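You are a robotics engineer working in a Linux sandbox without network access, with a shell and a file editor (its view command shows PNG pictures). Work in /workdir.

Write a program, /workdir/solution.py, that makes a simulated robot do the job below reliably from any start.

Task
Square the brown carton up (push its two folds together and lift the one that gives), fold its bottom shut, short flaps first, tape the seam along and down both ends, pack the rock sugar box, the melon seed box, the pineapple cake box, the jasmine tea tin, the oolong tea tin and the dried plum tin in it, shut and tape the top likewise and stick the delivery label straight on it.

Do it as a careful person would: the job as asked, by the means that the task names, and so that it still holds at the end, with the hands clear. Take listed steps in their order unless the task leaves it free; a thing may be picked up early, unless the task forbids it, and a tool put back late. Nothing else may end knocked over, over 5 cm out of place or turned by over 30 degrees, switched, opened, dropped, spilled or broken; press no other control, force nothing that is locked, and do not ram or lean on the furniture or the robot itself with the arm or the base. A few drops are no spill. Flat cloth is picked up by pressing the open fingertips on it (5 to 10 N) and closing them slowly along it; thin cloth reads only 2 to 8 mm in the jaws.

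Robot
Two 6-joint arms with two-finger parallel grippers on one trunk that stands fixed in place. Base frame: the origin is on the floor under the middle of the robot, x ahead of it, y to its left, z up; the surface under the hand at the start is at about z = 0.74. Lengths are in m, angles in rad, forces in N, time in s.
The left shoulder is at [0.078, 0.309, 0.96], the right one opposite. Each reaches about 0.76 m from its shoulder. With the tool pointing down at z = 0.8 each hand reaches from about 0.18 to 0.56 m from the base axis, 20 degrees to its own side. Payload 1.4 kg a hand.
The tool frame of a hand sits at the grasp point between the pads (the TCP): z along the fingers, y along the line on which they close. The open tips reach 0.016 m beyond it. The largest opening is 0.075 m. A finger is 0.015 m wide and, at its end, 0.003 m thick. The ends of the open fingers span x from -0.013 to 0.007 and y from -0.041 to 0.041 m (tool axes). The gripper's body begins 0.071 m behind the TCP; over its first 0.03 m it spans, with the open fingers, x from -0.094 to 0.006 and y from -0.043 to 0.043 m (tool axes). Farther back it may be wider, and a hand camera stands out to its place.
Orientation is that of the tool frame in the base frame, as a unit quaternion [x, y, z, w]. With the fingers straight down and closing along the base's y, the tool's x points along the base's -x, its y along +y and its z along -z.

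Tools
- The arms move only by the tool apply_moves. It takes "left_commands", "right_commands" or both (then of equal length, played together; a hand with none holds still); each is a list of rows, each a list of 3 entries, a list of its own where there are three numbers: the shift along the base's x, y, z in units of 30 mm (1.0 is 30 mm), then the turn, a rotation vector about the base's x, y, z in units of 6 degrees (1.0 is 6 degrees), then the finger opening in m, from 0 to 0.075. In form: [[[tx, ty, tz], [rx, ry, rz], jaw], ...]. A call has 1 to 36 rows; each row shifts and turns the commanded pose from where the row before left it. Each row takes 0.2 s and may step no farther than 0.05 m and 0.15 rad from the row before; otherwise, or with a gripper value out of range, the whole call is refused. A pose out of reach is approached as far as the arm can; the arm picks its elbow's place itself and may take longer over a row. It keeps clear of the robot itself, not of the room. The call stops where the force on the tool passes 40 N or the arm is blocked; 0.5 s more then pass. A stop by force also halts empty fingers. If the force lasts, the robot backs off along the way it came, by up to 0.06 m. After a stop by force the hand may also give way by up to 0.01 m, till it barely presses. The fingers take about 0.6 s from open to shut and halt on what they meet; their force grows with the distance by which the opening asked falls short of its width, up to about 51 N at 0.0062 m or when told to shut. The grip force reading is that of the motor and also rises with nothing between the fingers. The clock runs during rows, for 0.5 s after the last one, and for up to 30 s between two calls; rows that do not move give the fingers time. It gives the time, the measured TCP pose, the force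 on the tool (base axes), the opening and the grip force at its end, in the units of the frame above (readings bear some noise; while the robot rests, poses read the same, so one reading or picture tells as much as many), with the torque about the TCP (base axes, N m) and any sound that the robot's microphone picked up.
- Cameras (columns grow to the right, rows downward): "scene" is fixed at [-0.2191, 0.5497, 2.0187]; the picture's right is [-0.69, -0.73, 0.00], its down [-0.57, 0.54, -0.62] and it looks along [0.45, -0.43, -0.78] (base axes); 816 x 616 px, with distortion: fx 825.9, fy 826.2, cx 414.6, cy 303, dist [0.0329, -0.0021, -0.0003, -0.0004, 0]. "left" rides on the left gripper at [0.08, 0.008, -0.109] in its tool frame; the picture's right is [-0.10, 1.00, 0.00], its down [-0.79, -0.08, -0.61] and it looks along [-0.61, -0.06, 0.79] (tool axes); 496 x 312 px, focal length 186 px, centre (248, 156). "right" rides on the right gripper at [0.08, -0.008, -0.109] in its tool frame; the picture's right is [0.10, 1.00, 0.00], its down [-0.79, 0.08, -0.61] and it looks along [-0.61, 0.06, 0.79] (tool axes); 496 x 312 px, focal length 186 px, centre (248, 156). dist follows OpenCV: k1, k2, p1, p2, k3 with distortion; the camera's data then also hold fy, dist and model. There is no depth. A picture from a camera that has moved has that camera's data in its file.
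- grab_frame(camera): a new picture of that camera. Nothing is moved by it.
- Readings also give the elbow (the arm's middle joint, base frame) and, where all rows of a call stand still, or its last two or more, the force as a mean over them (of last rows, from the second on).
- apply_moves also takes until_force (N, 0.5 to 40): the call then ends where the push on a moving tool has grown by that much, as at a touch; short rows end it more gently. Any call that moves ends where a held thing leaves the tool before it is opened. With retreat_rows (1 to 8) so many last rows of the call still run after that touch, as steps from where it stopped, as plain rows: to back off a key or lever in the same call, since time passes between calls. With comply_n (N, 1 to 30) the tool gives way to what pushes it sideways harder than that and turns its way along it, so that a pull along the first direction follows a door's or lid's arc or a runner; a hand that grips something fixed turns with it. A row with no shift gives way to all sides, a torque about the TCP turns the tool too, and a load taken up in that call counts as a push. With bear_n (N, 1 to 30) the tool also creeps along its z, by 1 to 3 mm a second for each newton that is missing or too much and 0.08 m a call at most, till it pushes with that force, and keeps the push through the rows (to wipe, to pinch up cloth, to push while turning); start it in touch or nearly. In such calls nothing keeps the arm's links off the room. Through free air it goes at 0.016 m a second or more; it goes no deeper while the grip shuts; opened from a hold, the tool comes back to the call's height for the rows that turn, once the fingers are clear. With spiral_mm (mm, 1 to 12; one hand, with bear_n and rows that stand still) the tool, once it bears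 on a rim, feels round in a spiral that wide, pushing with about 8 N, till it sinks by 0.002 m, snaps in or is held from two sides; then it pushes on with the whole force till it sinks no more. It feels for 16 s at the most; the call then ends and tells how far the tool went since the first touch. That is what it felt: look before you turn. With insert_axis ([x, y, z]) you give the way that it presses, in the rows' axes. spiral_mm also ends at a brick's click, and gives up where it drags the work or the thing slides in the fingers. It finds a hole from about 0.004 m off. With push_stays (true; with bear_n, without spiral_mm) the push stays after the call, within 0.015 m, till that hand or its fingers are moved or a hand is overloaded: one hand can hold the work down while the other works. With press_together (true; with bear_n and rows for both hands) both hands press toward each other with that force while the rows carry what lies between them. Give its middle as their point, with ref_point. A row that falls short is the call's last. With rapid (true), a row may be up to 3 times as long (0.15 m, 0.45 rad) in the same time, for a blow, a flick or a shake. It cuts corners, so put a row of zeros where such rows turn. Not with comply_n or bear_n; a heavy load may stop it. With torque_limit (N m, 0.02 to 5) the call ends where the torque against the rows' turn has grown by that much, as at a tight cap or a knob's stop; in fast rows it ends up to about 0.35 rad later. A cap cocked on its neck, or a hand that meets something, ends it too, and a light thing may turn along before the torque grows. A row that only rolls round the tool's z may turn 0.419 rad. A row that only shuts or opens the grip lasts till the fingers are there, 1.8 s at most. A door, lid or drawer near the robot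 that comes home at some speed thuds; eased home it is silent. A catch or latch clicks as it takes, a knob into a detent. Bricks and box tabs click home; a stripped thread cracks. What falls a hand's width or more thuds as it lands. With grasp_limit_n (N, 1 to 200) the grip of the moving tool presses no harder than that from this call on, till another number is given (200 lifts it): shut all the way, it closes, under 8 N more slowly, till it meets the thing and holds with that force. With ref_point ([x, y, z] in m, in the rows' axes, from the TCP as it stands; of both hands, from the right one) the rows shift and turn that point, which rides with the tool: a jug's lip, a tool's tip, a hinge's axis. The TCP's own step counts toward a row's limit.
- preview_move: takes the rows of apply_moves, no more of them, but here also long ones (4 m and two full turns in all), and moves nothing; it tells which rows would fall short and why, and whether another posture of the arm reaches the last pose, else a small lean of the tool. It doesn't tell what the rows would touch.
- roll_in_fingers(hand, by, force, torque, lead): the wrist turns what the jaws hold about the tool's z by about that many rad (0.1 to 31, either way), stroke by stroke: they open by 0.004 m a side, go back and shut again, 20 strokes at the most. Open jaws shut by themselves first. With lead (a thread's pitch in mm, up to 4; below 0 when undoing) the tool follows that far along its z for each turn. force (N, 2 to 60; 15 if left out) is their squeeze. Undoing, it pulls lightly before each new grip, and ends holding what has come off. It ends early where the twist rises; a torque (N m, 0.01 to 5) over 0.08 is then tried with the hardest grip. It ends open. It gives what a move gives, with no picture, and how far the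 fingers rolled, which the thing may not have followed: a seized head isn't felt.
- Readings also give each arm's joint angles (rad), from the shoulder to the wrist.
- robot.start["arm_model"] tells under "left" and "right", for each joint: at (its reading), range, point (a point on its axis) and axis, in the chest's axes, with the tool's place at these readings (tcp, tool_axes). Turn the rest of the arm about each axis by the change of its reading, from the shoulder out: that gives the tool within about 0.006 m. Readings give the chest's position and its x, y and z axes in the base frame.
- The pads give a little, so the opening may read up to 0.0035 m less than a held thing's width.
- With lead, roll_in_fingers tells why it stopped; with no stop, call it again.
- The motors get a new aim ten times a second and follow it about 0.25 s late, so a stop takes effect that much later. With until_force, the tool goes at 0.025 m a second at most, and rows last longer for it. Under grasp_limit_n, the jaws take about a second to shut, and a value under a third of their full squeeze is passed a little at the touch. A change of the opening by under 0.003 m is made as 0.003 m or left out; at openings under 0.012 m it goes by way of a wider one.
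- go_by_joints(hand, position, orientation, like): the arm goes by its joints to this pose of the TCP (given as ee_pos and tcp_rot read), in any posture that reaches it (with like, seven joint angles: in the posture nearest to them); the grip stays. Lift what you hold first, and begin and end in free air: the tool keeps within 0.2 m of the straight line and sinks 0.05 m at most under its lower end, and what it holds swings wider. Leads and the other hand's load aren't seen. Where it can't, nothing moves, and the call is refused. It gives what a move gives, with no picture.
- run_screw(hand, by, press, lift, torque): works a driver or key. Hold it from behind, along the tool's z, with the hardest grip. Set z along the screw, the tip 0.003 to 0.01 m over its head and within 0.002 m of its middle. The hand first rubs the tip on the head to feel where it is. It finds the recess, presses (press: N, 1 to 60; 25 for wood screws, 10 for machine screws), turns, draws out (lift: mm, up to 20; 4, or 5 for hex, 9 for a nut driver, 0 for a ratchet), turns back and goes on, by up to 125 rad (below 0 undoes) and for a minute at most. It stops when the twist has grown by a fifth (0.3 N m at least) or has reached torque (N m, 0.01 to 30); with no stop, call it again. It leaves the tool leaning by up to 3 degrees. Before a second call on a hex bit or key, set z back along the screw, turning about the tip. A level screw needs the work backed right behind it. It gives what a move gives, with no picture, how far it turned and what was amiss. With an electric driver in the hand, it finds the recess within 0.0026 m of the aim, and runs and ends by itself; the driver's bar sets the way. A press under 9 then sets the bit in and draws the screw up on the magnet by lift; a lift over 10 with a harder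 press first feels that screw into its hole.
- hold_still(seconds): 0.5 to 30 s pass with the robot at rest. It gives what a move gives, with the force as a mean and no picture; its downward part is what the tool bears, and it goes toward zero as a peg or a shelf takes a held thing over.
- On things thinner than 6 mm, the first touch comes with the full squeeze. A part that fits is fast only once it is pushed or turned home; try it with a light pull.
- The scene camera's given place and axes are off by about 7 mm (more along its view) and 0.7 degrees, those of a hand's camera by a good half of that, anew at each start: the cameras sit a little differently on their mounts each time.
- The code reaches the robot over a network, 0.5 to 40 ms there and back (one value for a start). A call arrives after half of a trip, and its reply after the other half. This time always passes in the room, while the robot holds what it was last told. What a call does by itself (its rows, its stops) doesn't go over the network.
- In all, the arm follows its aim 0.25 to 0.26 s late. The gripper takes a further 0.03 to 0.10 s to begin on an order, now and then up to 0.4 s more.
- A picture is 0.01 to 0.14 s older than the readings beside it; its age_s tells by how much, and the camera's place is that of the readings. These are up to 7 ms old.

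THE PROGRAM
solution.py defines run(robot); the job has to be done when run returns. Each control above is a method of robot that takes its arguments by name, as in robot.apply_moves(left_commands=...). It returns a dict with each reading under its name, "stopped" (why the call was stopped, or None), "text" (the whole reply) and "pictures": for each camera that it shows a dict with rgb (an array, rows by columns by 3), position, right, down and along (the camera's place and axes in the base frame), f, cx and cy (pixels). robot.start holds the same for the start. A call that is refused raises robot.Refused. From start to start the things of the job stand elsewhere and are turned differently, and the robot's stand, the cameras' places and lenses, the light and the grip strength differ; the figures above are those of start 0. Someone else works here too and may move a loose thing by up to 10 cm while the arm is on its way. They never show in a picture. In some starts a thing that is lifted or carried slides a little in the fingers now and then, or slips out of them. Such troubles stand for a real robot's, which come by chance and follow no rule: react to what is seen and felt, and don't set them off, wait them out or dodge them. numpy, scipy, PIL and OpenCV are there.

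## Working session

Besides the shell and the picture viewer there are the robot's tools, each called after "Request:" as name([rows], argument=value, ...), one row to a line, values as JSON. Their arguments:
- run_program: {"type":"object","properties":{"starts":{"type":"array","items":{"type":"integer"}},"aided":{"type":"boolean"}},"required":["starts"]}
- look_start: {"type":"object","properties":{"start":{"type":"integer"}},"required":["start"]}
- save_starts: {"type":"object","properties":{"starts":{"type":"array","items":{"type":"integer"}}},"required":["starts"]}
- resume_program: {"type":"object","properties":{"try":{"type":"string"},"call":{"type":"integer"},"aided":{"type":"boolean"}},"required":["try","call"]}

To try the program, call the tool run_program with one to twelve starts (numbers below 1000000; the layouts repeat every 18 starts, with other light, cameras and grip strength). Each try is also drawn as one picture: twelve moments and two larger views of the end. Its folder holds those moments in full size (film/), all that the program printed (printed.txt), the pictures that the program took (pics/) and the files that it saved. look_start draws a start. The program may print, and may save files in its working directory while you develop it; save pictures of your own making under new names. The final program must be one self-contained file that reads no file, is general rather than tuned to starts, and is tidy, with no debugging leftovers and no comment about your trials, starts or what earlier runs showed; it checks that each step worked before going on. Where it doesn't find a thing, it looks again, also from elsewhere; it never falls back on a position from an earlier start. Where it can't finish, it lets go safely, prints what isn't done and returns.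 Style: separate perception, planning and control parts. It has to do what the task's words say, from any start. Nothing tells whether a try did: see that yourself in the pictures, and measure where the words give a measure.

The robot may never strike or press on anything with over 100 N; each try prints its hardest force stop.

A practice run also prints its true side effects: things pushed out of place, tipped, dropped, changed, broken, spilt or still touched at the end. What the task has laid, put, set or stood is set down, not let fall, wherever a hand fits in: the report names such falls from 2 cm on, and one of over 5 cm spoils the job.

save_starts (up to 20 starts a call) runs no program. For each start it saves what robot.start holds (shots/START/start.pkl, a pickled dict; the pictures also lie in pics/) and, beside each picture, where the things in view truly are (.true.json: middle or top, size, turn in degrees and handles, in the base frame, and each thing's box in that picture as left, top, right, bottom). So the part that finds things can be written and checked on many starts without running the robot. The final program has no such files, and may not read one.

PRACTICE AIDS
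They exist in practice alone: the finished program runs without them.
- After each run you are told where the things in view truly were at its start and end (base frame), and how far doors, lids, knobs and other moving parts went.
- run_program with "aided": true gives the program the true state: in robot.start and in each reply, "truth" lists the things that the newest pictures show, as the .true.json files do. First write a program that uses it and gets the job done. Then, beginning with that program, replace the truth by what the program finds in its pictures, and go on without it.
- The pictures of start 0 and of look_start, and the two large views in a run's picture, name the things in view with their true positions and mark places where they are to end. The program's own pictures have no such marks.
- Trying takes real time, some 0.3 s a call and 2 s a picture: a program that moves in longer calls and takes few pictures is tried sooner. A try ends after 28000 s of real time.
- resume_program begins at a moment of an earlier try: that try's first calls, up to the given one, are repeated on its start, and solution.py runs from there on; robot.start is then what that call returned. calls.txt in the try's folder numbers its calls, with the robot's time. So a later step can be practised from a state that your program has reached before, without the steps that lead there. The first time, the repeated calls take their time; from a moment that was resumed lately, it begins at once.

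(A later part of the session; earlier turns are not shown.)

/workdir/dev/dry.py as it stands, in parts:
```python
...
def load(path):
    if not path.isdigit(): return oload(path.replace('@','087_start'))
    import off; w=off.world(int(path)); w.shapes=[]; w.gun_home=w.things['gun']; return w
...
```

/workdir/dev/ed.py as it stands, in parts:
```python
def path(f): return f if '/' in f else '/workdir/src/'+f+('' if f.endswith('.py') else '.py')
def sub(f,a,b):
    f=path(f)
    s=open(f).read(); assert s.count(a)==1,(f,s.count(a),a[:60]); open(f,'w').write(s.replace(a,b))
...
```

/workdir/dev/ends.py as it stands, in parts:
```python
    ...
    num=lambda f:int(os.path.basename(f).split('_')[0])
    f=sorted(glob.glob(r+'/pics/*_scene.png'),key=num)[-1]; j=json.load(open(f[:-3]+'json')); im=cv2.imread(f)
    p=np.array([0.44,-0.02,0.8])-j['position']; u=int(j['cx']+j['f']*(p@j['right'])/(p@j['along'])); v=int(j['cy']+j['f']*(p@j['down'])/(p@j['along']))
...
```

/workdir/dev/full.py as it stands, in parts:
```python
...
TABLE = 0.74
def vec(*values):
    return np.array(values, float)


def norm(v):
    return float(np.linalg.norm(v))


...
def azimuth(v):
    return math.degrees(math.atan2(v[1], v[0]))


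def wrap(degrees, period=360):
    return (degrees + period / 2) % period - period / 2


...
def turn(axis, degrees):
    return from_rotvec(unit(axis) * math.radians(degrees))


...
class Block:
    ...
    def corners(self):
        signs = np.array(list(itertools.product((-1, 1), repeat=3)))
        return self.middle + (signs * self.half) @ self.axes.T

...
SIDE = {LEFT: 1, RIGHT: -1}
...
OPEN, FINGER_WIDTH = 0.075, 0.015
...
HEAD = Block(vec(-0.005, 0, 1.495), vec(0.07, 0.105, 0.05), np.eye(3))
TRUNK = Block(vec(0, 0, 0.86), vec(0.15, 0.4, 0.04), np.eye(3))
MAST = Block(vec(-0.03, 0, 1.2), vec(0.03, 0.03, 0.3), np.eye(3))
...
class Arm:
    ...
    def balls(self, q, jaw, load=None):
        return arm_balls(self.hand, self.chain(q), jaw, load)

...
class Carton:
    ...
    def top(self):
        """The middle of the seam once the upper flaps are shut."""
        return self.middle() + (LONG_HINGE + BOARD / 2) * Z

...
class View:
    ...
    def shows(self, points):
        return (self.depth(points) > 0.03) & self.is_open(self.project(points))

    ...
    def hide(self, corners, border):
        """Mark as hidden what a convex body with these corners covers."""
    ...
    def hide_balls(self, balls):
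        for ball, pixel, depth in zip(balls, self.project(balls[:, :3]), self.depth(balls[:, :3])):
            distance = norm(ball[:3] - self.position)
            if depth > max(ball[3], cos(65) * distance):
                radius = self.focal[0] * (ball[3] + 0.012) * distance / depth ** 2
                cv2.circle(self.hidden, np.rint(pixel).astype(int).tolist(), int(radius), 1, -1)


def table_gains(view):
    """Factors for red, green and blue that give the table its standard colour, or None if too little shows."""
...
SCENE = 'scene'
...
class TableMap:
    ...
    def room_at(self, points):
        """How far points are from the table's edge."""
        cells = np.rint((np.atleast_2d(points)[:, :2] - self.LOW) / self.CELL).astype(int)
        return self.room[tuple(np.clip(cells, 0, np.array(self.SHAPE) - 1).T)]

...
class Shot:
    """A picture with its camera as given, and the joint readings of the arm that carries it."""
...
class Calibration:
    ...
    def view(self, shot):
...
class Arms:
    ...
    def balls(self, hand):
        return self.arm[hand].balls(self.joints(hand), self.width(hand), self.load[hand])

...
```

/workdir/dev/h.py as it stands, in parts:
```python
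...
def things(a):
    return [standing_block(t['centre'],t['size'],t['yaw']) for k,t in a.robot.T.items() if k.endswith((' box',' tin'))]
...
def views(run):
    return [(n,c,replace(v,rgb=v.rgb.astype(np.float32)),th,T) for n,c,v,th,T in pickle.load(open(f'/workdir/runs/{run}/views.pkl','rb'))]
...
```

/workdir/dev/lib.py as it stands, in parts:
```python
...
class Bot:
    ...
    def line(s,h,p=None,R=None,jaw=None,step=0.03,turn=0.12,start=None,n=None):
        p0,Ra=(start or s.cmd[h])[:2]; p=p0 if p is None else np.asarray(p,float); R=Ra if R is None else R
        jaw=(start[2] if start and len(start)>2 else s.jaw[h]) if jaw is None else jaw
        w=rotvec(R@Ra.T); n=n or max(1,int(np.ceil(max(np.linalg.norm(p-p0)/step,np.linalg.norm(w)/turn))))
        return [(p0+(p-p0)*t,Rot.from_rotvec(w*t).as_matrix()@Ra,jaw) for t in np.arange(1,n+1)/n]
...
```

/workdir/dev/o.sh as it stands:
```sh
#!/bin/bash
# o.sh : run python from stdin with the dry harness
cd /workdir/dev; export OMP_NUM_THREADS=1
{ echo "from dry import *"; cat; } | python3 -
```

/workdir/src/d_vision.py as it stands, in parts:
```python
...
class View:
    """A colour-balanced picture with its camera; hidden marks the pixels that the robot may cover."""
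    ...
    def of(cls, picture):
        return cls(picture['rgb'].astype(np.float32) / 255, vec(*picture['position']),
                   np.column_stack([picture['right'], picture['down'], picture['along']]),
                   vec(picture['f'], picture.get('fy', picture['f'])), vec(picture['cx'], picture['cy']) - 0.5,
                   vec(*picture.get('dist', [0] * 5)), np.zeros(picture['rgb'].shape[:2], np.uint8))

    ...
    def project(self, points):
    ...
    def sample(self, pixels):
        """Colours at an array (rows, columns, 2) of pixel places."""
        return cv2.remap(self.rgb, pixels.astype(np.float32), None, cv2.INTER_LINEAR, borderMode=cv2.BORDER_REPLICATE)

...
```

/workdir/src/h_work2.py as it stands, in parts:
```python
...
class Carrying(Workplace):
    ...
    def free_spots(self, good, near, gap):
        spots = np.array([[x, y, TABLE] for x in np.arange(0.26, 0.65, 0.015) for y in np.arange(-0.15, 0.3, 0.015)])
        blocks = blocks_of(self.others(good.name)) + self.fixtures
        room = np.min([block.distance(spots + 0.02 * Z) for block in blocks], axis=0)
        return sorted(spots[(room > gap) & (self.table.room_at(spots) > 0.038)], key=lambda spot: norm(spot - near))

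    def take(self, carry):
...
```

View /workdir/v/a.png

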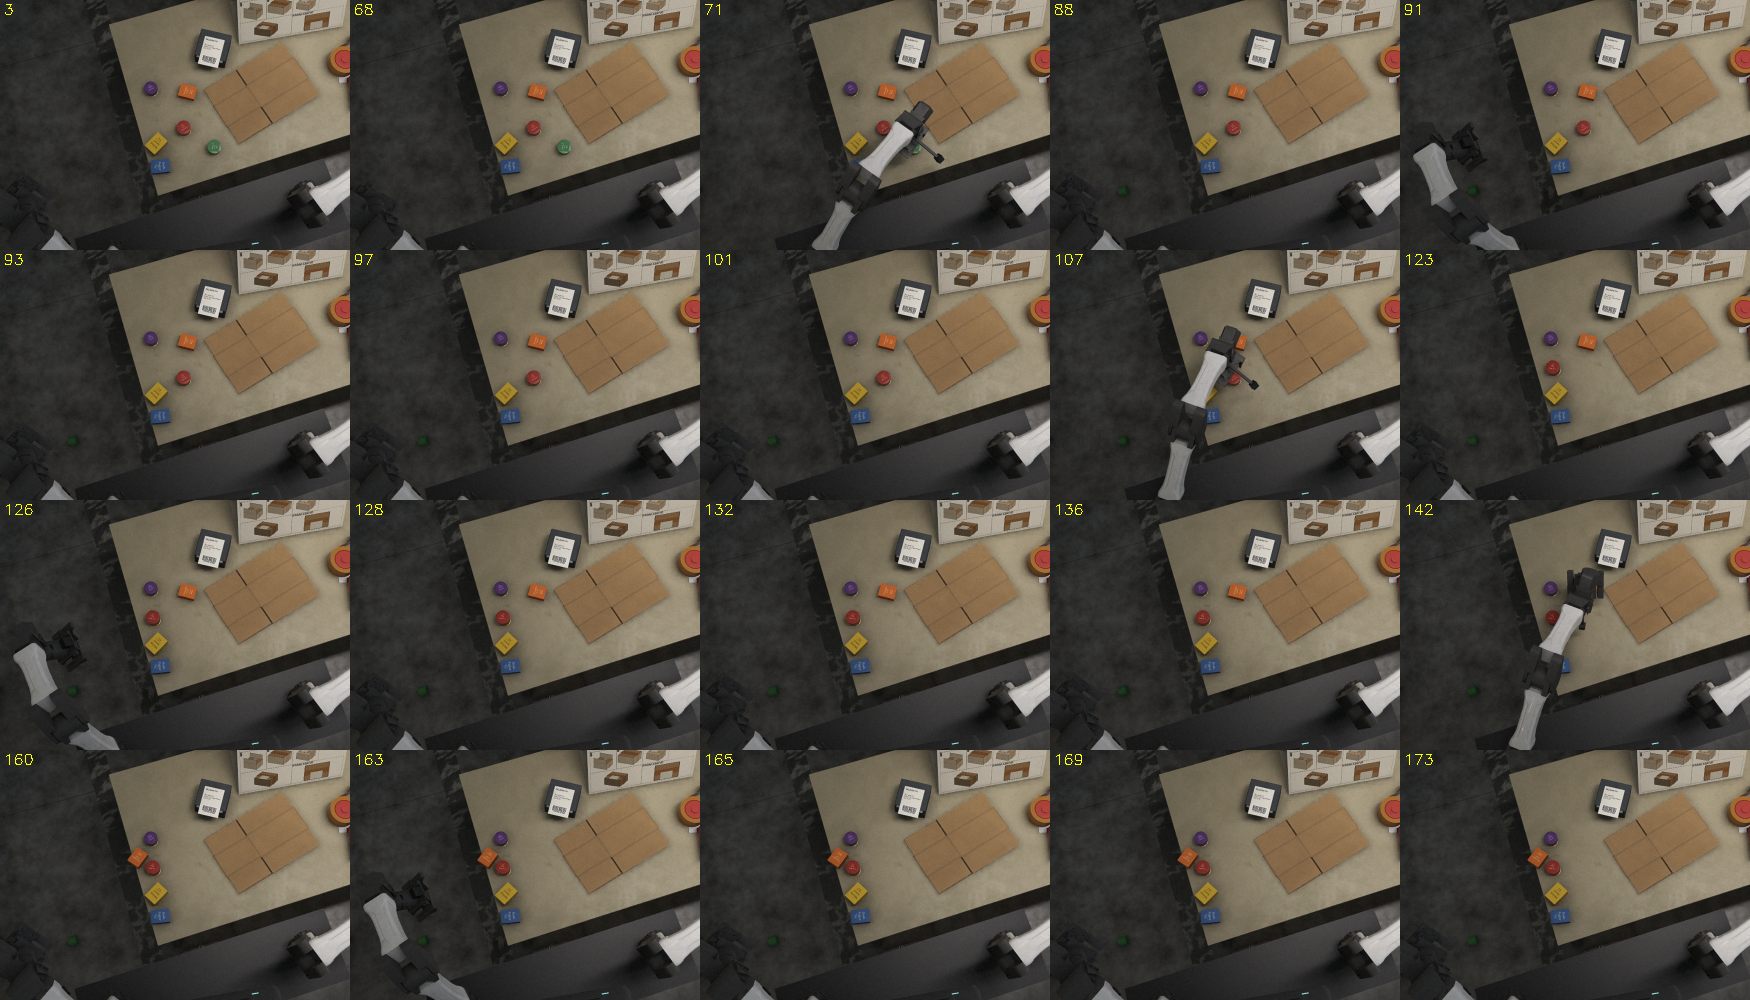

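```bash
cd /workdir && cat src/f5_goods.py; grep -n "def low_way" -A32 src/e_travel.py; grep -v -E "apply_moves$|grab_frame$" runs/141_start178/calls.txt | head -30
```

```text
# ======================================================================================
# Planning: the goods
# ======================================================================================

FLOOR = TABLE + 2 * BOARD + 0.001           # of the taped carton
GOOD_WEIGHT = 0.6
PADS = vec(-0.003, 0, 0.006)                # where the fingers hold a good, in the tool frame
TIGHT, TIGHTEST = -0.03, -0.3               # ratings of a grasp that just fits, and of one that may graze something


@dataclass
class Slot:
    """A place in the carton, the pitch at which a hand fits there, and the earlier slot that it stands on.

    The kinds tell, best first, whether tins (True) or boxes (False) are to go there; room is for their height.
    """
    along: float
    side: int
    pitch: float
    kinds: tuple
    room: float
    below: int = None


# The left end stays empty, so that its flap can be bent in far enough to stay down.
SLOTS = [*(Slot(0.072, side, 42, ({True}, {False}), 0.053) for side in (1, -1)),
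         *(Slot(0.01, side, 83, ({False}, {True}), 0.09) for side in (1, -1)),
         *(Slot(0.072, side, 42, ({True, False},), 0.053, below) for below, side in enumerate((1, -1)))]


@dataclass
class Carry:
    """How one hand takes a good, sets it down and leaves it, and how the good then stands."""
    hand: str
    good: Good
    taking: list
    setting: list
    leaving: list
    result: Good
    packs: bool = False


def width_across(good, grasp):
    """How far a good keeps the fingers apart; a box that is taken askew need not turn square with them."""
    closing = wrap(azimuth(grasp.R[:, 1]) - good.yaw, 180)
    skew = 0 if good.is_round else abs(wrap(closing, 90))
    return (good.size[int(abs(closing) > 45)] + FINGER_WIDTH * sin(skew)) / cos(skew)


def grasps(good, pitches, spins=(90, 270)):
    """Ways to take a good by its upper half, each a waypoint above it and one at it.

    At a low pitch the hand's camera comes near the table, and the fingers don't get as deep.
    """
    for spin, pitch in itertools.product(range(0, 360, 15) if good.is_round else spins, pitches):
        R = aim(good.yaw + spin, pitch)
        depth = min(0.011, good.size[2] + (R @ (CAMERA - PADS))[2] - 0.014)
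        grasp = Waypoint(good.place + (good.size[2] - depth) * Z - R @ PADS, R)
        width = width_across(good, grasp)
        grasp.jaw = min(OPEN, width + 0.02)
        if depth > 0.004 and width < OPEN - 0.006:
            yield [grasp.shifted(0.06 * Z), grasp]


def held(good, grasp):
    """A good as the load of the hand that has taken it."""
    solid = good.solids()[0].moved(grasp.R.T, -grasp.R.T @ grasp.p)
    corners = solid.middle + solid.shape.corners[::3 if good.is_round else 1] @ solid.axes.T
    return Load(GOOD_WEIGHT, solid.middle, np.array([[*corner, 0] for corner in corners] + [[*solid.middle, 0.02]]))


def lowered(load, R, point, level):
    """The waypoint with the pads over a point and the load's lowest corner at a level."""
    return Waypoint(at_height(point - R @ PADS, level - (load.balls[:-1, :3] @ R[2]).min()), R)


def into_carton(hand, good, taking, carton, slot, level, flip):
    """The hand is almost as wide as the carton: it goes in along the middle, then leans to one side."""
    load, jaw = held(good, taking[-1]), width_across(good, taking[-1]) + 0.006
    R = aim(carton.yaw + flip, slot.pitch)
    leaning = R @ turn(X, -15 * slot.side * cos(flip))
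    down = [lowered(load, R, carton.point(slot.along), carton.top()[2] + FLAP + 0.025),
            lowered(load, R, carton.point(slot.along), level + 0.055),
            lowered(load, leaning, carton.point(slot.along, 0.028 * slot.side), level + 0.046),
            lowered(load, leaning, carton.point(slot.along, 0.032 * slot.side), level)]
    out = [down[3], down[3].shifted(0.03 * Z - 0.008 * slot.side * carton.across), down[1], down[0]]
    result = replace(good, place=at_height(carton.point(slot.along, 0.038 * slot.side), level), yaw=carton.yaw + 90)
    return Carry(hand, good, taking, down, [replace(w, jaw=jaw) for w in out], result, True)


def entering(carton, slot, level):
    """Ways for a hand to get in and out of a slot, with a tin as a sample."""
    sample = replace(GOODS[3], place=carton.place)
    for hand, flip in itertools.product((RIGHT, LEFT), (0, 180) if slot.pitch > 80 else (0,)):
        carry = into_carton(hand, sample, next(grasps(sample, [slot.pitch])), carton, slot, level, flip)
        yield [reach(hand, waypoint) for waypoint in carry.leaving]


def onto_table(hand, good, taking, result):
    down = [replace(riding(w, good, result), jaw=0) for w in taking]
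    return Carry(hand, good, taking, down, [replace(w, jaw=taking[0].jaw) for w in down[::-1]], result)


def is_handy(space, good, pitch):
    return any(merit(space, taking[::-1], True) > 0.4 for taking in grasps(good, [pitch]))


def carrying(spaces, good, spots, suits, floor=TIGHT):
    """A way to carry a good to the first of the spots where it then stands as suits; None if there is none.

    The grasp that takes it has to be rated above floor.
    """
    if good.is_round:
        good = replace(good, yaw=azimuth(min((good.place - arm_base(hand) for hand in SIDE), key=norm)))
    spins = [side + skew for skew in (0, 14, -14) for side in (90, 270, 0, 180)]
    takings = [(min(0.4, merit(spaces[hand], taking[::-1], True)) - taking[1].jaw, hand, taking) for hand in SIDE
               for taking in grasps(good, (85, 100, 70, 115, 58, 130, 48, 42, 37, 33, 30, 27), spins)]
    least = max(floor, max(option[0] for option in takings) - 0.15)
    takings = sorted((option for option in takings if option[0] > least), key=lambda option: -option[0])[:30]
    for spot in spots if takings else ():
        results = [replace(good, place=spot, yaw=yaw) for yaw in range(0, 360, 30)]
        if good.is_round and not suits(results[0]):
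            continue
        for result in results if good.is_round else filter(suits, results):
            for rating, hand, taking in takings:
                carry = onto_table(hand, good, taking, result)
                if merit(spaces[hand], carry.leaving, True) > max(rating, TIGHT):
                    return carry
    return None


class PackingPlanner:
    """Finds the next move toward filling a slot. space(hand, *without) tells what is in a hand's way."""

    def __init__(self, space, carton, slot, level):
        self.space, self.carton, self.slot, self.level = space, carton, slot, level
        self.entries = []
        for legs in entering(carton, slot, level):
            hand, way = next(iter(legs[0].chains)), [w for leg in legs for (w,) in leg.chains.values()]
            if merit(space(hand, *NAMES[3:]), way, True) > 0:
                self.entries.append((hand, 180 * int(way[-1].R[:, 1] @ carton.across < 0)))

    def direct(self, good):
        """The best way to put a good straight into the slot, and its score; None if there is none."""
        top, best = 0.1, None
        for hand, flip in self.entries:
            space = self.space(hand, good.name)
            for tilt in (0, 7, -7, -13):
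                for taking in grasps(good, [self.slot.pitch + tilt]) if top < 0.5 - abs(tilt) / 80 else ():
                    score = min(0.5, merit(space, taking[::-1], True)) - abs(tilt) / 80
                    if score > top:
                        top, best = score, into_carton(hand, good, taking, self.carton, self.slot, self.level, flip)
        return best, top

    def by_way_of(self, good, spots, floor):
        """A way to set a good down on one of the spots, from where it can go straight into the slot."""
        def suits(result):
            return any(is_handy(spaces[hand], result, self.slot.pitch) for hand, _ in self.entries)

        spaces = {hand: self.space(hand, good.name) for hand in SIDE}
        return carrying(spaces, good, spots, suits, floor)


def off_the_work(place):
    """How far a good at a place is outside the part of the table where the carton is worked on."""
    return place[1] - np.interp(place[0], (0.3, 0.37, 0.47, 0.56, 0.62), (0.1, 0.055, 0.055, -0.01, -0.15))


def clearing(spaces, good, spots):
    """A way to set a good down out of the way, and if possible where the right hand can take it for packing."""
    spots = [spot for spot in spots if off_the_work(spot) > 0.025 and spot[1] > 0.03]
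    pitch = SLOTS[0 if good.is_round else 2].pitch
    return (carrying(spaces, good, spots, lambda result: is_handy(spaces[RIGHT], result, pitch))
            or carrying(spaces, good, spots, lambda result: True))

124:def low_way(space, start, goal, jaw):
125-    """Like plan_travel, but the load stays as low as it can. Longer moves are tried only where short ones don't do."""
126-    arm, roads = space.arm, Roadmap(space, start, goal, jaw)
127-    for longest, asides in ((0.5, [(0, 0), (0.04, 0), (0.02, 0.06), (0, 0.12)]), (0.9, [(-0.04, 0), (0, -0.05)])):
128-        for (p, R), (x, y) in itertools.product(map(arm.pose, np.linspace(start, goal, 11)), asides):
129-            vias = (arm.joints(vec(p[0] + x, p[1] + SIDE[arm.hand] * y, TABLE + up), R)
130-                    for up in np.arange(0.05, 0.45, 0.03))
131-            roads.add([via for via, room in vias if room > 0.05])
132-        heights = np.array([arm.balls(q, jaw, space.load)[:-4, 2].min() - TABLE for q in roads.nodes])
133-        toll = 0.1 + heights + heights[:, None]
134-        way = roads.cheapest(lambda lengths: (lengths + 0.05) * toll * (lengths < longest))
135-        if way:
136-            return way
137-    return plan_travel(space, start, goal, jaw)
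138-
139-
140-def merit(space, waypoints, fingers=False):
141-    """How comfortable a chain of waypoints is, in joint room and clearance; below 0 it can't be done."""
142-    worst = 1.0
143-    for w in waypoints:
144-        worst = min(worst, space.arm.aims(w, space.load)[1] / 0.3)
145-        if worst < 0:
146-            break
147-        q = space.arm.joints(w.p, w.R)[0]
148-        worst = min(worst, space.clearance(q, w.jaw, fingers) / 0.02, space.headroom(q) / 0.02)
149-    return worst
150-
151-
152-def first_of(results):
153-    """The first result that is a find; None if there is none."""
154-    return next(filter(None, results), None)
155-
156-
186 376.3 s hold_still
216 437.3 s hold_still
250 512.8 s hold_still
280 574.6 s hold_still
313 638.8 s hold_still
323 674.5 s hold_still
370 795.4 s hold_still
393 850.6 s hold_still
420 910.3 s hold_still
444 963.2 s hold_still
```

```bash
cd /workdir && grep -n "class TableMap" -A75 src/*.py | cut -d- -f3- | cut -c1-140; grep -n "def table_gains" -A16 src/*.py | cut -d- -f3-; grep -n "def is_table\|def table_like\|TABLE_COLOUR" src/*.py; sed -n 1,53p dev/h.py
```

```text
src/d_wfind.py:223:class TableMap:
    """Where the table is, and what stands on it apart from the known things."""
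    LOW, CELL, SHAPE = vec(0.1, -0.95), 0.01, (85, 155)

    def __init__(self, views, things):
        cells = np.indices(self.SHAPE).reshape(2, -1).T
        spots = np.column_stack([self.LOW + self.CELL * cells, np.full(len(cells), TABLE)])
        solids = solids_of(things)
        votes, seen = np.zeros(len(spots)), np.zeros(len(spots))
        for view in views:
            rays = spots - view.position
            clear = view.shows(spots) & (rays[:, 2] < -0.3 * np.linalg.norm(rays, axis=1))
            for solid in solids:
                clear[clear] = solid.reach_of_rays(view.position, rays[clear]) > 1
            rgb = view.sample(view.project(spots).reshape(*self.SHAPE, 2)).reshape(-1, 3)
            votes += clear * likeness(rgb, 'table') * (rgb.max(axis=1) < 0.68)
            seen += clear
        under = np.min([block.distance(spots) for block in blocks_of(things)], axis=0) < 0.025
        bare = ((votes > 0.45 * seen) | under).reshape(self.SHAPE).astype(np.uint8)
        bare = cv2.morphologyEx(bare, cv2.MORPH_OPEN, np.ones((4, 4), np.uint8))
        parts = cv2.connectedComponents(bare, connectivity=4)[1]
        top = parts == np.bincount(parts[under.reshape(self.SHAPE) & (parts > 0)]).argmax()
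        self.top = cv2.fillConvexPoly(np.zeros_like(bare), cv2.convexHull(cv2.findNonZero(top.astype(np.uint8))), 1)
        taken = (seen.reshape(self.SHAPE) > 0) & (bare == 0) & (np.maximum.accumulate(
            cv2.erode(self.top, np.ones((7, 7), np.uint8)), axis=0) > 0)
        self.taken = cv2.morphologyEx(taken.astype(np.uint8), cv2.MORPH_OPEN, np.ones((4, 4), np.uint8))
        self.room = cv2.distanceTransform(self.top, cv2.DIST_L2, 3) * self.CELL

    def room_at(self, points):
        """How far points are from the table's edge."""
        cells = np.rint((np.atleast_2d(points)[:, :2] - self.LOW) / self.CELL).astype(int)
        return self.room[tuple(np.clip(cells, 0, np.array(self.SHAPE) - 1).T)]

    def blocks(self, strip=6):
        """The unknown things, each reaching from its front to the far side: tools beside the work, boards behind it."""
        blocks = []
        for first in range(0, self.SHAPE[1] - strip, strip):
            rows = np.flatnonzero(self.taken[:, first:first + strip].sum(axis=1) >= strip / 2)
            if len(rows):
                front = self.LOW + self.CELL * vec(rows[0], first + strip / 2 - 0.5)
                is_beside = self.top[:rows[0]].any(axis=1).sum() * self.CELL < 0.38
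                blocks.append(standing_block(front + vec(0.3, 0), (0.6, strip * self.CELL, 0.15 if is_beside else 0.3)))
        return blocks


# ======================================================================================
# Perception: calibration
# ======================================================================================

TOUCH_GIVE = 0.0022     # how far arm and fingertips give, unread, when they bear on the table


@dataclass
class Shot:
    """A picture with its camera as given, and the joint readings of the arm that carries it."""
    camera: str
    view: View
    joints: np.ndarray = None


class Calibration:
    """How the arms and the cameras truly stand: eleven errors for each arm, then six for each camera."""
    SPREAD = np.concatenate([[0.015, 0.015, 0.015, 0.05, 0.04, 0.04, 0.004, 0.004, 0.004, 0.012, 0.012]] * 2
                            + [[0.0006, 0.0006, 0.001] + [0.004] * 3] * 2 + [[0.007, 0.007, 0.012] + [0.012] * 3])

    def __init__(self, values=np.zeros(len(SPREAD))):
        self.values = values
        self.arm = {LEFT: Arm(LEFT, values[:11]), RIGHT: Arm(RIGHT, values[11:22])}
        self.mount = dict(zip((LEFT, RIGHT, SCENE), values[22:].reshape(3, 6)))

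    def view(self, shot):
        view, error = shot.view, self.mount[shot.camera]
        position, axes = view.position + view.axes @ error[:3], view.axes @ from_rotvec(error[3:])
        if shot.camera != SCENE:
            (p0, R0), (p, R) = ideal_pose(shot.camera, shot.joints), self.arm[shot.camera].pose(shot.joints)
            position, axes = p + R @ R0.T @ (position - p0), R @ R0.T @ axes
src/d_vision.py:118:def table_gains(view):
    """Factors for red, green and blue that give the table its standard colour, or None if too little shows."""
    spots = np.array([[x, y, TABLE] for x in np.arange(0.3, 0.72, 0.008) for y in np.arange(-0.6, 0.15, 0.008)])
    spots = spots[view.shows(spots)]
    if len(spots) < 400:
        return None
    rgb = view.sample(view.project(spots[::1 + len(spots) // 900])[None])[0]
    shades = np.column_stack([chroma(rgb), 0.2 * np.log(rgb[:, 1] + 0.015)])
    # the table is the commonest shade, counted together with the carton, which is redder by a known amount
    alike, board = (np.linalg.norm(shades[:, None] + offset - shades, axis=-1) < 0.07
                    for offset in (0, (0.16, 0.15, -0.03)))
    score = alike.mean(axis=1) + np.minimum(board.mean(axis=1), 4 * alike.mean(axis=1))
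    score -= 0.5 * np.linalg.norm(shades[:, :2] - COLOURS['table'][0], axis=1)
    table = alike[score.argmax()]
    for _ in range(4):
        table = np.linalg.norm(shades - shades[table].mean(axis=0), axis=1) < 0.07
    if table.mean() < 0.15:
"""experiment harness on top of full.py"""
import sys,pickle,time
sys.path.insert(0,'/workdir/dev')
from full import *
import full
np.set_printoptions(precision=3,suppress=True,linewidth=170)
class Rec:
    def __init__(s,robot,n=0,truth=None):
        s._r=robot; s.n=n; s.start=robot.start; s.Refused=robot.Refused; s.T=truth or {}; s._note(robot.start)
    def _note(s,r):
        for t in r.get('truth',[]): s.T[t['name']]=t
    def __getattr__(s,k):
        f=getattr(s._r,k)
        def g(**a):
            s.n+=1; r=f(**a); s._note(r); return r
        return g
def state(a,names='FBF BBF LBF RBF LW'):
    t=a.robot.T; s=''
    for k,v in t.items():
        if k.startswith('brown carton ') and 'now' in v:
            n=''.join(w[0] for w in k.split()[2:]).upper()
            if n in names.split(): s+=f" {n}={v['now']:.0f}"
    c=t['brown carton']; return f"{c['centre']} yaw {c['yaw']} tilt {c['tilt']}{s}"
def save(a,name,**v):
    d=dict(n=a.robot.n,T=a.robot.T,command=a.command,load=a.load,arm=a.arm,v=v)
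    pickle.dump(d,open(name+'.pkl','wb')); print('CHECKPOINT',name,'call',a.robot.n)
def load(robot,path):
    d=pickle.load(open('/workdir/runs/'+path+'.pkl','rb')); a=Arms(Rec(robot,d['n'],d['T'])); a.command=d['command']; a.load=d['load']; a.arm=d.get('arm',a.arm)
    return a,type('V',(),d['v'])
def space(a,hand,blocks=()): return Space(a.arm[hand],blocks,a.balls(OTHER[hand]),a.load[hand])
def travel(a,hand,w,blocks=()):
    q1,room=a.arm[hand].joints(w.p,w.R)
    if room<0: raise Trouble(f'unreachable {q1}')
    a.by_joints(hand,plan_travel(space(a,hand,blocks),a.joints(hand),q1,w.jaw),w.jaw)
def park(a,hand,blocks=(),jaw=OPEN): travel(a,hand,Waypoint(*a.arm[hand].pose(PARKED),jaw),blocks)
def grab(a,c): return a.picture(c)
def things(a):
    return [standing_block(t['centre'],t['size'],t['yaw']) for k,t in a.robot.T.items() if k.endswith((' box',' tin'))]
def wsave(w,name,**v):
    a=w.arms; d={k:x for k,x in w.__dict__.items() if k not in('arms','eyes','v')}
    pickle.dump(dict(n=a.robot.n,T=a.robot.T,command=a.command,load=a.load,cal=w.eyes.calibration,gains=w.eyes.gains,d=d,v=v),open(name+'.pkl','wb')); print('CHECKPOINT',name,'call',a.robot.n)
def wload(robot,path,cls=None):
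    d=pickle.load(open('/workdir/runs/'+path+'.pkl','rb')); cls=cls or getattr(full,'Job',Workplace); w=cls.__new__(cls)
    w.arms=Arms(Rec(robot,d['n'],d['T'])); w.eyes=Eyes(w.arms); w.eyes.adopt(d['cal']); w.eyes.gains=d['gains']; w.arms.command=d['command']; w.arms.load=d['load']; w.__dict__.update(d['d']); w.fixtures=w.table.blocks(); w.v=type('V',(),d['v'])
    return w
def fake(things,cal=None,table=None,fixtures=None,q=None):
    """offline workplace with arms at given joints"""
    class R: pass
    r=R(); r.start={}; q=q or {h:PARKED for h in SIDE}
    for h in SIDE:
        p,M=ideal_pose(h,q[h]); r.start.update({h+'_ee_pos':p,h+'_tcp_rot':Rotation.from_matrix(M).as_quat(),h+'_joint angles':np.insert(q[h],2,0),h+'_width':OPEN})
    w=Job.__new__(Job); w.arms=Arms(r); w.eyes=Eyes(w.arms); w.eyes.adopt(cal or Calibration()); w.things=dict(things); w.table=table; w.fixtures=fixtures if fixtures is not None else table.blocks(); w.parked=q; w.packed=[]
    return w
```

```bash
cd /workdir && cat runs/141_start170/pics/000_left.json | head -c 600; echo; cat > /tmp/tm.py <<'E'
from dry import *
import glob,os,json
ims=[]
for r in sorted(glob.glob('/workdir/runs/138_start*')+glob.glob('/workdir/runs/140_start*')):
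    d=pickle.load(open(r+'/0.pkl','rb')); t=d['d']['table']
    num=lambda f:int(os.path.basename(f).split('_')[0])
    f=sorted(glob.glob(r+'/pics/*_scene.png'),key=num)[1]; j=json.load(open(f[:-3]+'json')); j['rgb']=cv2.imread(f)[...,::-1].copy()
    v=d['cal'].view(Shot(SCENE,View.of(j)))
    cells=np.indices((85*3,90*3)).reshape(2,-1).T; spots=np.column_stack([vec(0.1,-0.3)+cells*0.01/3,np.full(len(cells),TABLE)])
    im=(np.clip(v.sample(v.project(spots).reshape(255,270,2)),0,1)**0.6*255).astype(np.uint8)[...,::-1].copy()
    room=t.room_at(spots).reshape(255,270)
    for lev,col in ((0.001,(0,0,255)),(0.038,(0,255,0))):
        cs=cv2.findContours((room>lev).astype(np.uint8),cv2.RETR_EXTERNAL,cv2.CHAIN_APPROX_NONE)[0]; cv2.drawContours(im,cs,-1,col,1)
    im=im[::-1,::-1].copy(); cv2.putText(im,r[-3:],(3,14),0,0.5,(0,255,255)); ims.append(im)
cv2.imwrite('/workdir/v/a.png',np.vstack([np.hstack(ims[i:i+6]) for i in range(0,24,6)]))
E
cd dev && PYTHONPATH=. python3 /tmp/tm.py; grep -n "^COLOURS" -A14 ../src/*.py | cut -d- -f3-; grep -n "^def likeness" -A12 ../src/d_vision.py;  grep -n "^def chroma" -A6 ../src/d_vision.py; grep -n "^class View" -A70 ../src/d_vision.py | cut -d- -f2-
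```

```text
{"position": [0.2201, 0.4001, 1.0627], "right": [0.0929, 0.9957, 0.0086], "down": [0.7914, -0.0791, 0.6063], "along": [0.6042, -0.0496, -0.7952], "f": 186.4, "cx": 248.0, "cy": 156.0, "age_s": 0.027}
../src/d_vision.py:6:COLOURS = {'table': [(0.07, 0.19)], 'white': [(0.0, 0.02)], 'brown': [(0.23, 0.35), (0.38, 0.62), (0.44, 0.85)],
           'blue': [(-0.16, -0.21), (-0.7, -0.57)], 'yellow': [(0.14, 0.65), (0.26, 1.7)],
           'orange': [(0.44, 0.4), (0.64, 0.72), (0.76, 1.4)], 'green': [(-0.2, 0.22), (-0.62, 0.5)],
           'red': [(0.58, 0.1), (1.15, 0.14)], 'purple': [(0.17, -0.28), (0.45, -0.72)]}
EDGE_BIAS = 0.5     # pixels by which the brighter side of an edge seems to spread


def chroma(rgb):
    logs = np.log(np.maximum(rgb, 0) + 0.015)
    return np.stack([logs[..., 0] - logs[..., 1], logs[..., 1] - logs[..., 2]], axis=-1)


@functools.cache
def colour_chart(colour):
    """For chromas from -2 to 2 in steps of 0.01: how surely each is the named colour."""
30:def likeness(rgb, colour):
31-    """How surely (0 to 1) each pixel has the named colour; the table has a brightness of about 0.5."""
32-    c, light = chroma(rgb), rgb.max(axis=-1)
33-    if colour == 'dark':
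34-        tint = np.linalg.norm(c + vec(0.03, 0.1), axis=-1)
35-        return np.clip((0.36 - light) / 0.1, 0, 1) * np.clip(3.5 - 10 * tint, 0, 1)
36-    index = np.clip(100 * c + 200.5, 0, 400).astype(int)
37-    darkest = {'white': 0.6, 'steel': 0.2, 'table': 0.2}.get(colour, 0.06)
38-    chart = colour_chart('white' if colour == 'steel' else colour)
39-    return chart[index[..., 0], index[..., 1]] * np.clip(0.5 + 4 * (light / darkest - 1), 0, 1)
40-
41-
42-@dataclass
13:def chroma(rgb):
14-    logs = np.log(np.maximum(rgb, 0) + 0.015)
15-    return np.stack([logs[..., 0] - logs[..., 1], logs[..., 1] - logs[..., 2]], axis=-1)
16-
17-
18-@functools.cache
19-def colour_chart(colour):
43:class View:
    """A colour-balanced picture with its camera; hidden marks the pixels that the robot may cover."""
    rgb: np.ndarray
    position: np.ndarray
    axes: np.ndarray
    focal: np.ndarray
    centre: np.ndarray
    lens: np.ndarray
    hidden: np.ndarray = None

    @classmethod
    def of(cls, picture):
        return cls(picture['rgb'].astype(np.float32) / 255, vec(*picture['position']),
                   np.column_stack([picture['right'], picture['down'], picture['along']]),
                   vec(picture['f'], picture.get('fy', picture['f'])), vec(picture['cx'], picture['cy']) - 0.5,
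                   vec(*picture.get('dist', [0] * 5)), np.zeros(picture['rgb'].shape[:2], np.uint8))

    def depth(self, points):
        return (points - self.position) @ self.axes[:, 2]

    def project(self, points):
        local = (np.atleast_2d(points) - self.position) @ self.axes
        x, y = (local[:, :2] / np.maximum(local[:, 2:], 1e-3)).T
        if self.lens.any():
            k1, k2, p1, p2, k3 = self.lens
            r = np.minimum(x * x + y * y, 1.0)
            gain = 1 + r * (k1 + r * (k2 + r * k3))
            x, y = x * gain + 2 * p1 * x * y + p2 * (r + 2 * x * x), y * gain + p1 * (r + 2 * y * y) + 2 * p2 * x * y
        return np.column_stack([x, y]) * self.focal + self.centre

    def rays(self, pixels):
        flat = (np.atleast_2d(pixels) - self.centre) / self.focal
        if self.lens.any():
            flat = cv2.undistortPoints(flat[:, None], np.eye(3), self.lens)[:, 0]
        rays = np.column_stack([flat, np.ones(len(flat))]) @ self.axes.T
        return rays / np.linalg.norm(rays, axis=1, keepdims=True)

    def is_open(self, pixels):
        """Whether pixels lie in the picture and clear of the robot."""
        height, width = self.hidden.shape
        column, row = np.moveaxis(np.rint(np.clip(pixels, -1, 9999)).astype(int), -1, 0)
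        inside = (column > 0) & (column < width - 1) & (row > 0) & (row < height - 1)
        return inside & (self.hidden[row * inside, column * inside] == 0)

    def shows(self, points):
        return (self.depth(points) > 0.03) & self.is_open(self.project(points))

    def sample(self, pixels):
        """Colours at an array (rows, columns, 2) of pixel places."""
        return cv2.remap(self.rgb, pixels.astype(np.float32), None, cv2.INTER_LINEAR, borderMode=cv2.BORDER_REPLICATE)

    def hide(self, corners, border):
        """Mark as hidden what a convex body with these corners covers."""
        ahead = list(zip(corners, self.depth(corners) - 0.01))
        points = [p for p, d in ahead if d > 0]
        points += [p + (q - p) * d / (d - e) for p, d in ahead for q, e in ahead if d > 0 >= e]
        if points:
            hull = cv2.convexHull(self.project(np.array(points)).astype(np.int32))
            cv2.fillConvexPoly(self.hidden, hull, 1)
            cv2.polylines(self.hidden, [hull], True, 1, 2 * border)

    def hide_own_hand(self, p, R, jaw):
        for side in (1, -1):
            self.hide(p + (FINGER_CORNERS + jaw / 2 * Y) * vec(1, side, 1) @ R.T, 6)
        palm = Block(vec(-0.044, 0, -0.078), vec(0.051, max(0.045, jaw / 2 + 0.025), 0.02), np.eye(3))
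        self.hide(p + palm.corners() @ R.T, 6)

    def hide_balls(self, balls):
        for ball, pixel, depth in zip(balls, self.project(balls[:, :3]), self.depth(balls[:, :3])):
            distance = norm(ball[:3] - self.position)
            if depth > max(ball[3], cos(65) * distance):Traceback (most recent call last):
  File "/tmp/tm.py", line 1, in <module>
    from dry import *
  File "/workdir/dev/dry.py", line 2, in <module>
    from drv import *
  File "/workdir/dev/drv.py", line 2, in <module>
    from h import *
  File "/workdir/dev/h.py", line 4, in <module>
    from full import *
  File "/workdir/dev/full.py", line 13, in <module>
    import cv2
ModuleNotFoundError: No module named 'cv2'
```

View /workdir/v/a.png

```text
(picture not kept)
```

```bash
cd /workdir && dev/o.sh < /tmp/tm.py
```

```text
(no output)
```

View /workdir/v/a.png

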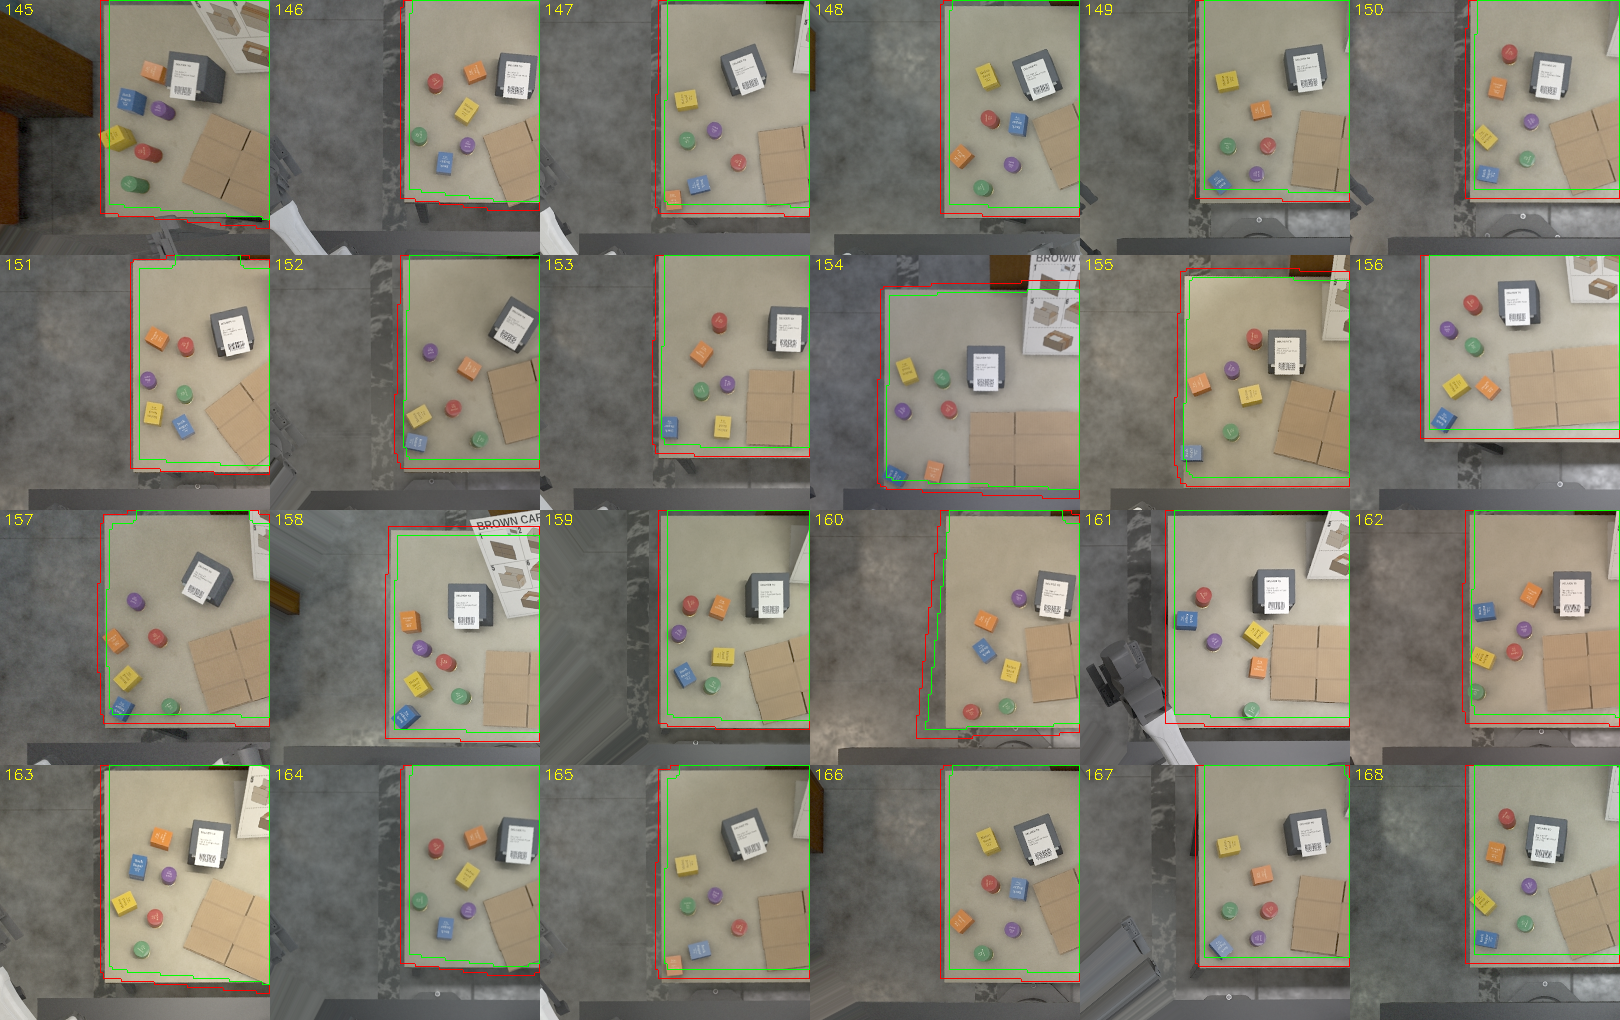

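```bash
cd /workdir/dev && nproc && python3 - <<'E'
from ed import *
sub('d_wfind.py','''class TableMap:
    """Where the table is, and what stands on it apart from the known things."""
''','''def table_edge(view, spots, side):
    """The table's edge on one side: the outward normal and the offset of the line along which the light drops most.

    The spots cover the table roughly. Where too little of the edge shows, their outermost one stands for it.
    """
    lines = [(0.1, side, (spots @ side).max())]
    for normal in (turn(Z, spin) @ side for spin in range(-6, 7)):
        along = np.cross(Z, normal)
        offsets = (spots @ normal).max() + np.arange(-0.2, 0.03, 0.002)
        places = np.linspace(*np.percentile(spots @ along, (5, 95)), 60)
        grid = (offsets[:, None, None] * normal + places[:, None] * along + TABLE * Z).reshape(-1, 3)
        light = np.log(view.sample(view.project(grid).reshape(len(offsets), -1, 2)).mean(axis=-1) + 0.02)
        shown = view.shows(grid).reshape(light.shape)
        for offset, drops, is_shown in zip(offsets[2:], light[:-4] - light[4:], shown[:-4] & shown[4:]):
            if is_shown.sum() > 15:
                lines.append((np.percentile(drops[is_shown], (25, 50, 75)).mean(), normal, offset))
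    return max(lines, key=lambda line: line[0])[1:]


class TableMap:
    """Where the table is, and what stands on it apart from the known things. The first view is the scene camera's."""
''')
sub('d_wfind.py','''        self.room = cv2.distanceTransform(self.top, cv2.DIST_L2, 3) * self.CELL

    def room_at(self, points):
        """How far points are from the table's edge."""
        cells = np.rint((np.atleast_2d(points)[:, :2] - self.LOW) / self.CELL).astype(int)
        return self.room[tuple(np.clip(cells, 0, np.array(self.SHAPE) - 1).T)]
''','''        self.room = cv2.distanceTransform(self.top, cv2.DIST_L2, 3) * self.CELL
        self.edges = [table_edge(views[0], spots[self.top.ravel() > 0], side) for side in (Y, -X)]

    def room_at(self, points, overhang=0.025):
        """How far points are inside the table's outline, which reaches no more than overhang past its edges."""
        points = np.atleast_2d(points)
        cells = np.rint((points[:, :2] - self.LOW) / self.CELL).astype(int)
        return np.min([self.room[tuple(np.clip(cells, 0, np.array(self.SHAPE) - 1).T)],
                       *(offset + overhang - points @ normal for normal, offset in self.edges)], axis=0)
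''')
sub('h_work2.py','''        return sorted(spots[(room > gap) & (self.table.room_at(spots) > 0.038)], key=lambda spot: norm(spot - near))
''','''        return sorted(spots[(room > gap) & (self.table.room_at(spots, 0) > 0.028)], key=lambda spot: norm(spot - near))
''')
E
cd /workdir; awk 'length>120' src/*.py; grep -n "room_at" src/*.py | cut -c1-190; python3 dev/build.py
cat > dev/edge.py <<'E'
from dry import *
import glob,os,json
def scene(r,cal,parked):
    num=lambda f:int(os.path.basename(f).split('_')[0])
    f=sorted(glob.glob(r+'/pics/*_scene.png'),key=num)[1]; j=json.load(open(f[:-3]+'json')); j['rgb']=cv2.imread(f)[...,::-1].copy()
    v=cal.view(Shot(SCENE,View.of(j)))
    for h in SIDE: v.hide_balls(cal.arm[h].balls(parked[h],OPEN,None))
    for part in (HEAD,MAST,TRUNK): v.hide(part.corners(),4)
    g=table_gains(v)
    if g is not None: v.rgb*=g
    return v
def add_edges(t,v):
    cells=np.indices(t.SHAPE).reshape(2,-1).T; spots=np.column_stack([t.LOW+t.CELL*cells,np.full(len(cells),TABLE)])
    t.edges=[table_edge(v,spots[t.top.ravel()>0],s) for s in (Y,-X)]
E
dev/o.sh <<'E'
from edge import *
ims=[]; by={}
runs=sorted(r[:-6] for r in glob.glob('/workdir/runs/1[2-4]*_start*/0.pkl'))
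for r in runs[-72:]:
    try: d=pickle.load(open(r+'/0.pkl','rb')); t=d['d']['table']; v=scene(r,d['cal'],d['d']['parked'])
    except Exception as e: print(r,e); continue
    add_edges(t,v); s=int(r.split('start')[-1])
    by.setdefault(s%18,[]).append(f"{s}:"+' '.join(f"{(o-n@p)/(n@a)*1e3:.0f}/{wrap(azimuth(n),90):.0f}" for (n,o),p,a in zip(t.edges,(0.45*X,-0.1*Y),(Y,X))))
    if '138_' not in r and '140_' not in r: continue
    cells=np.indices((85*3,90*3)).reshape(2,-1).T; spots=np.column_stack([vec(0.1,-0.3)+cells*0.01/3,np.full(len(cells),TABLE)])
    im=(np.clip(v.sample(v.project(spots).reshape(255,270,2)),0,1)**0.6*255).astype(np.uint8)[...,::-1].copy()
    room=t.room_at(spots,0).reshape(255,270)
    for lev,col in ((0.001,(0,0,255)),(0.028,(0,255,0))):
        cs=cv2.findContours((room>lev).astype(np.uint8),cv2.RETR_EXTERNAL,cv2.CHAIN_APPROX_NONE)[0]; cv2.drawContours(im,cs,-1,col,1)
    im=im[::-1,::-1].copy(); cv2.putText(im,r[-3:],(3,14),0,0.5,(0,255,255)); ims.append(im)
cv2.imwrite('/workdir/v/a.png',np.vstack([np.hstack(ims[i:i+6]) for i in range(0,24,6)]))
for k in sorted(by): print(k,'  '.join(by[k]))
E
```

```text
2
src/d_wfind.py:271:    def room_at(self, points, overhang=0.025):
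src/e_travel.py:233:            is_bare = table.room_at(spot)[0] > 0.04 and space.distances(spot[None]).min() > 0.025
src/f0_plan.py:65:        middle, corners = (self.table.room_at(carton.place + share * (hull.corners() - hull.middle)).min()
src/f3_tape.py:149:        return min(planner.room_for(*blocks_of(places)), *(planner.table.room_at(g.place)[0] - 0.055 for g in places))
src/f3_tape.py:185:        return planner.choose((legs for legs in ways if planner.table.room_at(legs[3].after.place)[0] > 0.08),
src/h_work2.py:18:        return sorted(spots[(room > gap) & (self.table.room_at(spots, 0) > 0.028)], key=lambda spot: norm(spot - near))
0 72:198/0 224/0  90:198/0 222/0  126:198/0 220/0  162:198/0 224/0
1 73:248/0 252/-5  91:250/0 224/0  127:250/0 222/0  145:250/0 224/0  163:250/0 224/0
2 74:152/0 272/0  92:152/-1 270/0  128:150/0 272/0  146:148/0 272/0  164:150/0 272/0
3 75:195/-1 222/0  93:192/0 222/0  129:194/0 226/0  147:194/0 224/0  165:194/0 224/0
4 76:148/0 222/0  94:148/0 222/0  130:150/0 222/0  148:148/0 224/0  166:148/0 224/0
5 77:196/0 274/0  95:198/0 270/0  131:198/0 272/0  149:200/0 274/0  167:202/0 272/0
6 78:198/0 274/0  42:196/0 274/0  96:194/0 274/0  132:196/0 272/0  150:198/0 272/0  168:200/0 276/0
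7 79:157/-1 224/0  97:154/0 222/0  151:154/0 224/0
8 80:152/0 226/0  98:154/0 226/0  152:154/0 226/0
9 81:202/0 272/0  99:204/-1 272/-1  153:202/0 272/0
10 64:348/0 166/0  82:348/0 170/0  100:348/0 140/0  154:350/0 170/0
11 65:252/0 172/0  83:254/0 172/0  155:250/0 174/0
12 66:350/0 322/0  84:350/0 324/0  156:350/0 322/0
13 85:248/0 224/0  85:248/0 226/0  121:250/0 218/0  157:250/0 224/0
14 68:202/0 167/1  86:200/0 190/0  122:200/0 174/0  158:199/-1 174/0
15 87:194/0 220/0  123:194/0 220/0  159:196/0 220/0
16 88:146/0 224/0  124:144/0 222/0  160:146/0 222/0
17 71:304/0 222/0  89:302/0 226/0  125:302/0 222/0  161:304/0 222/0
```

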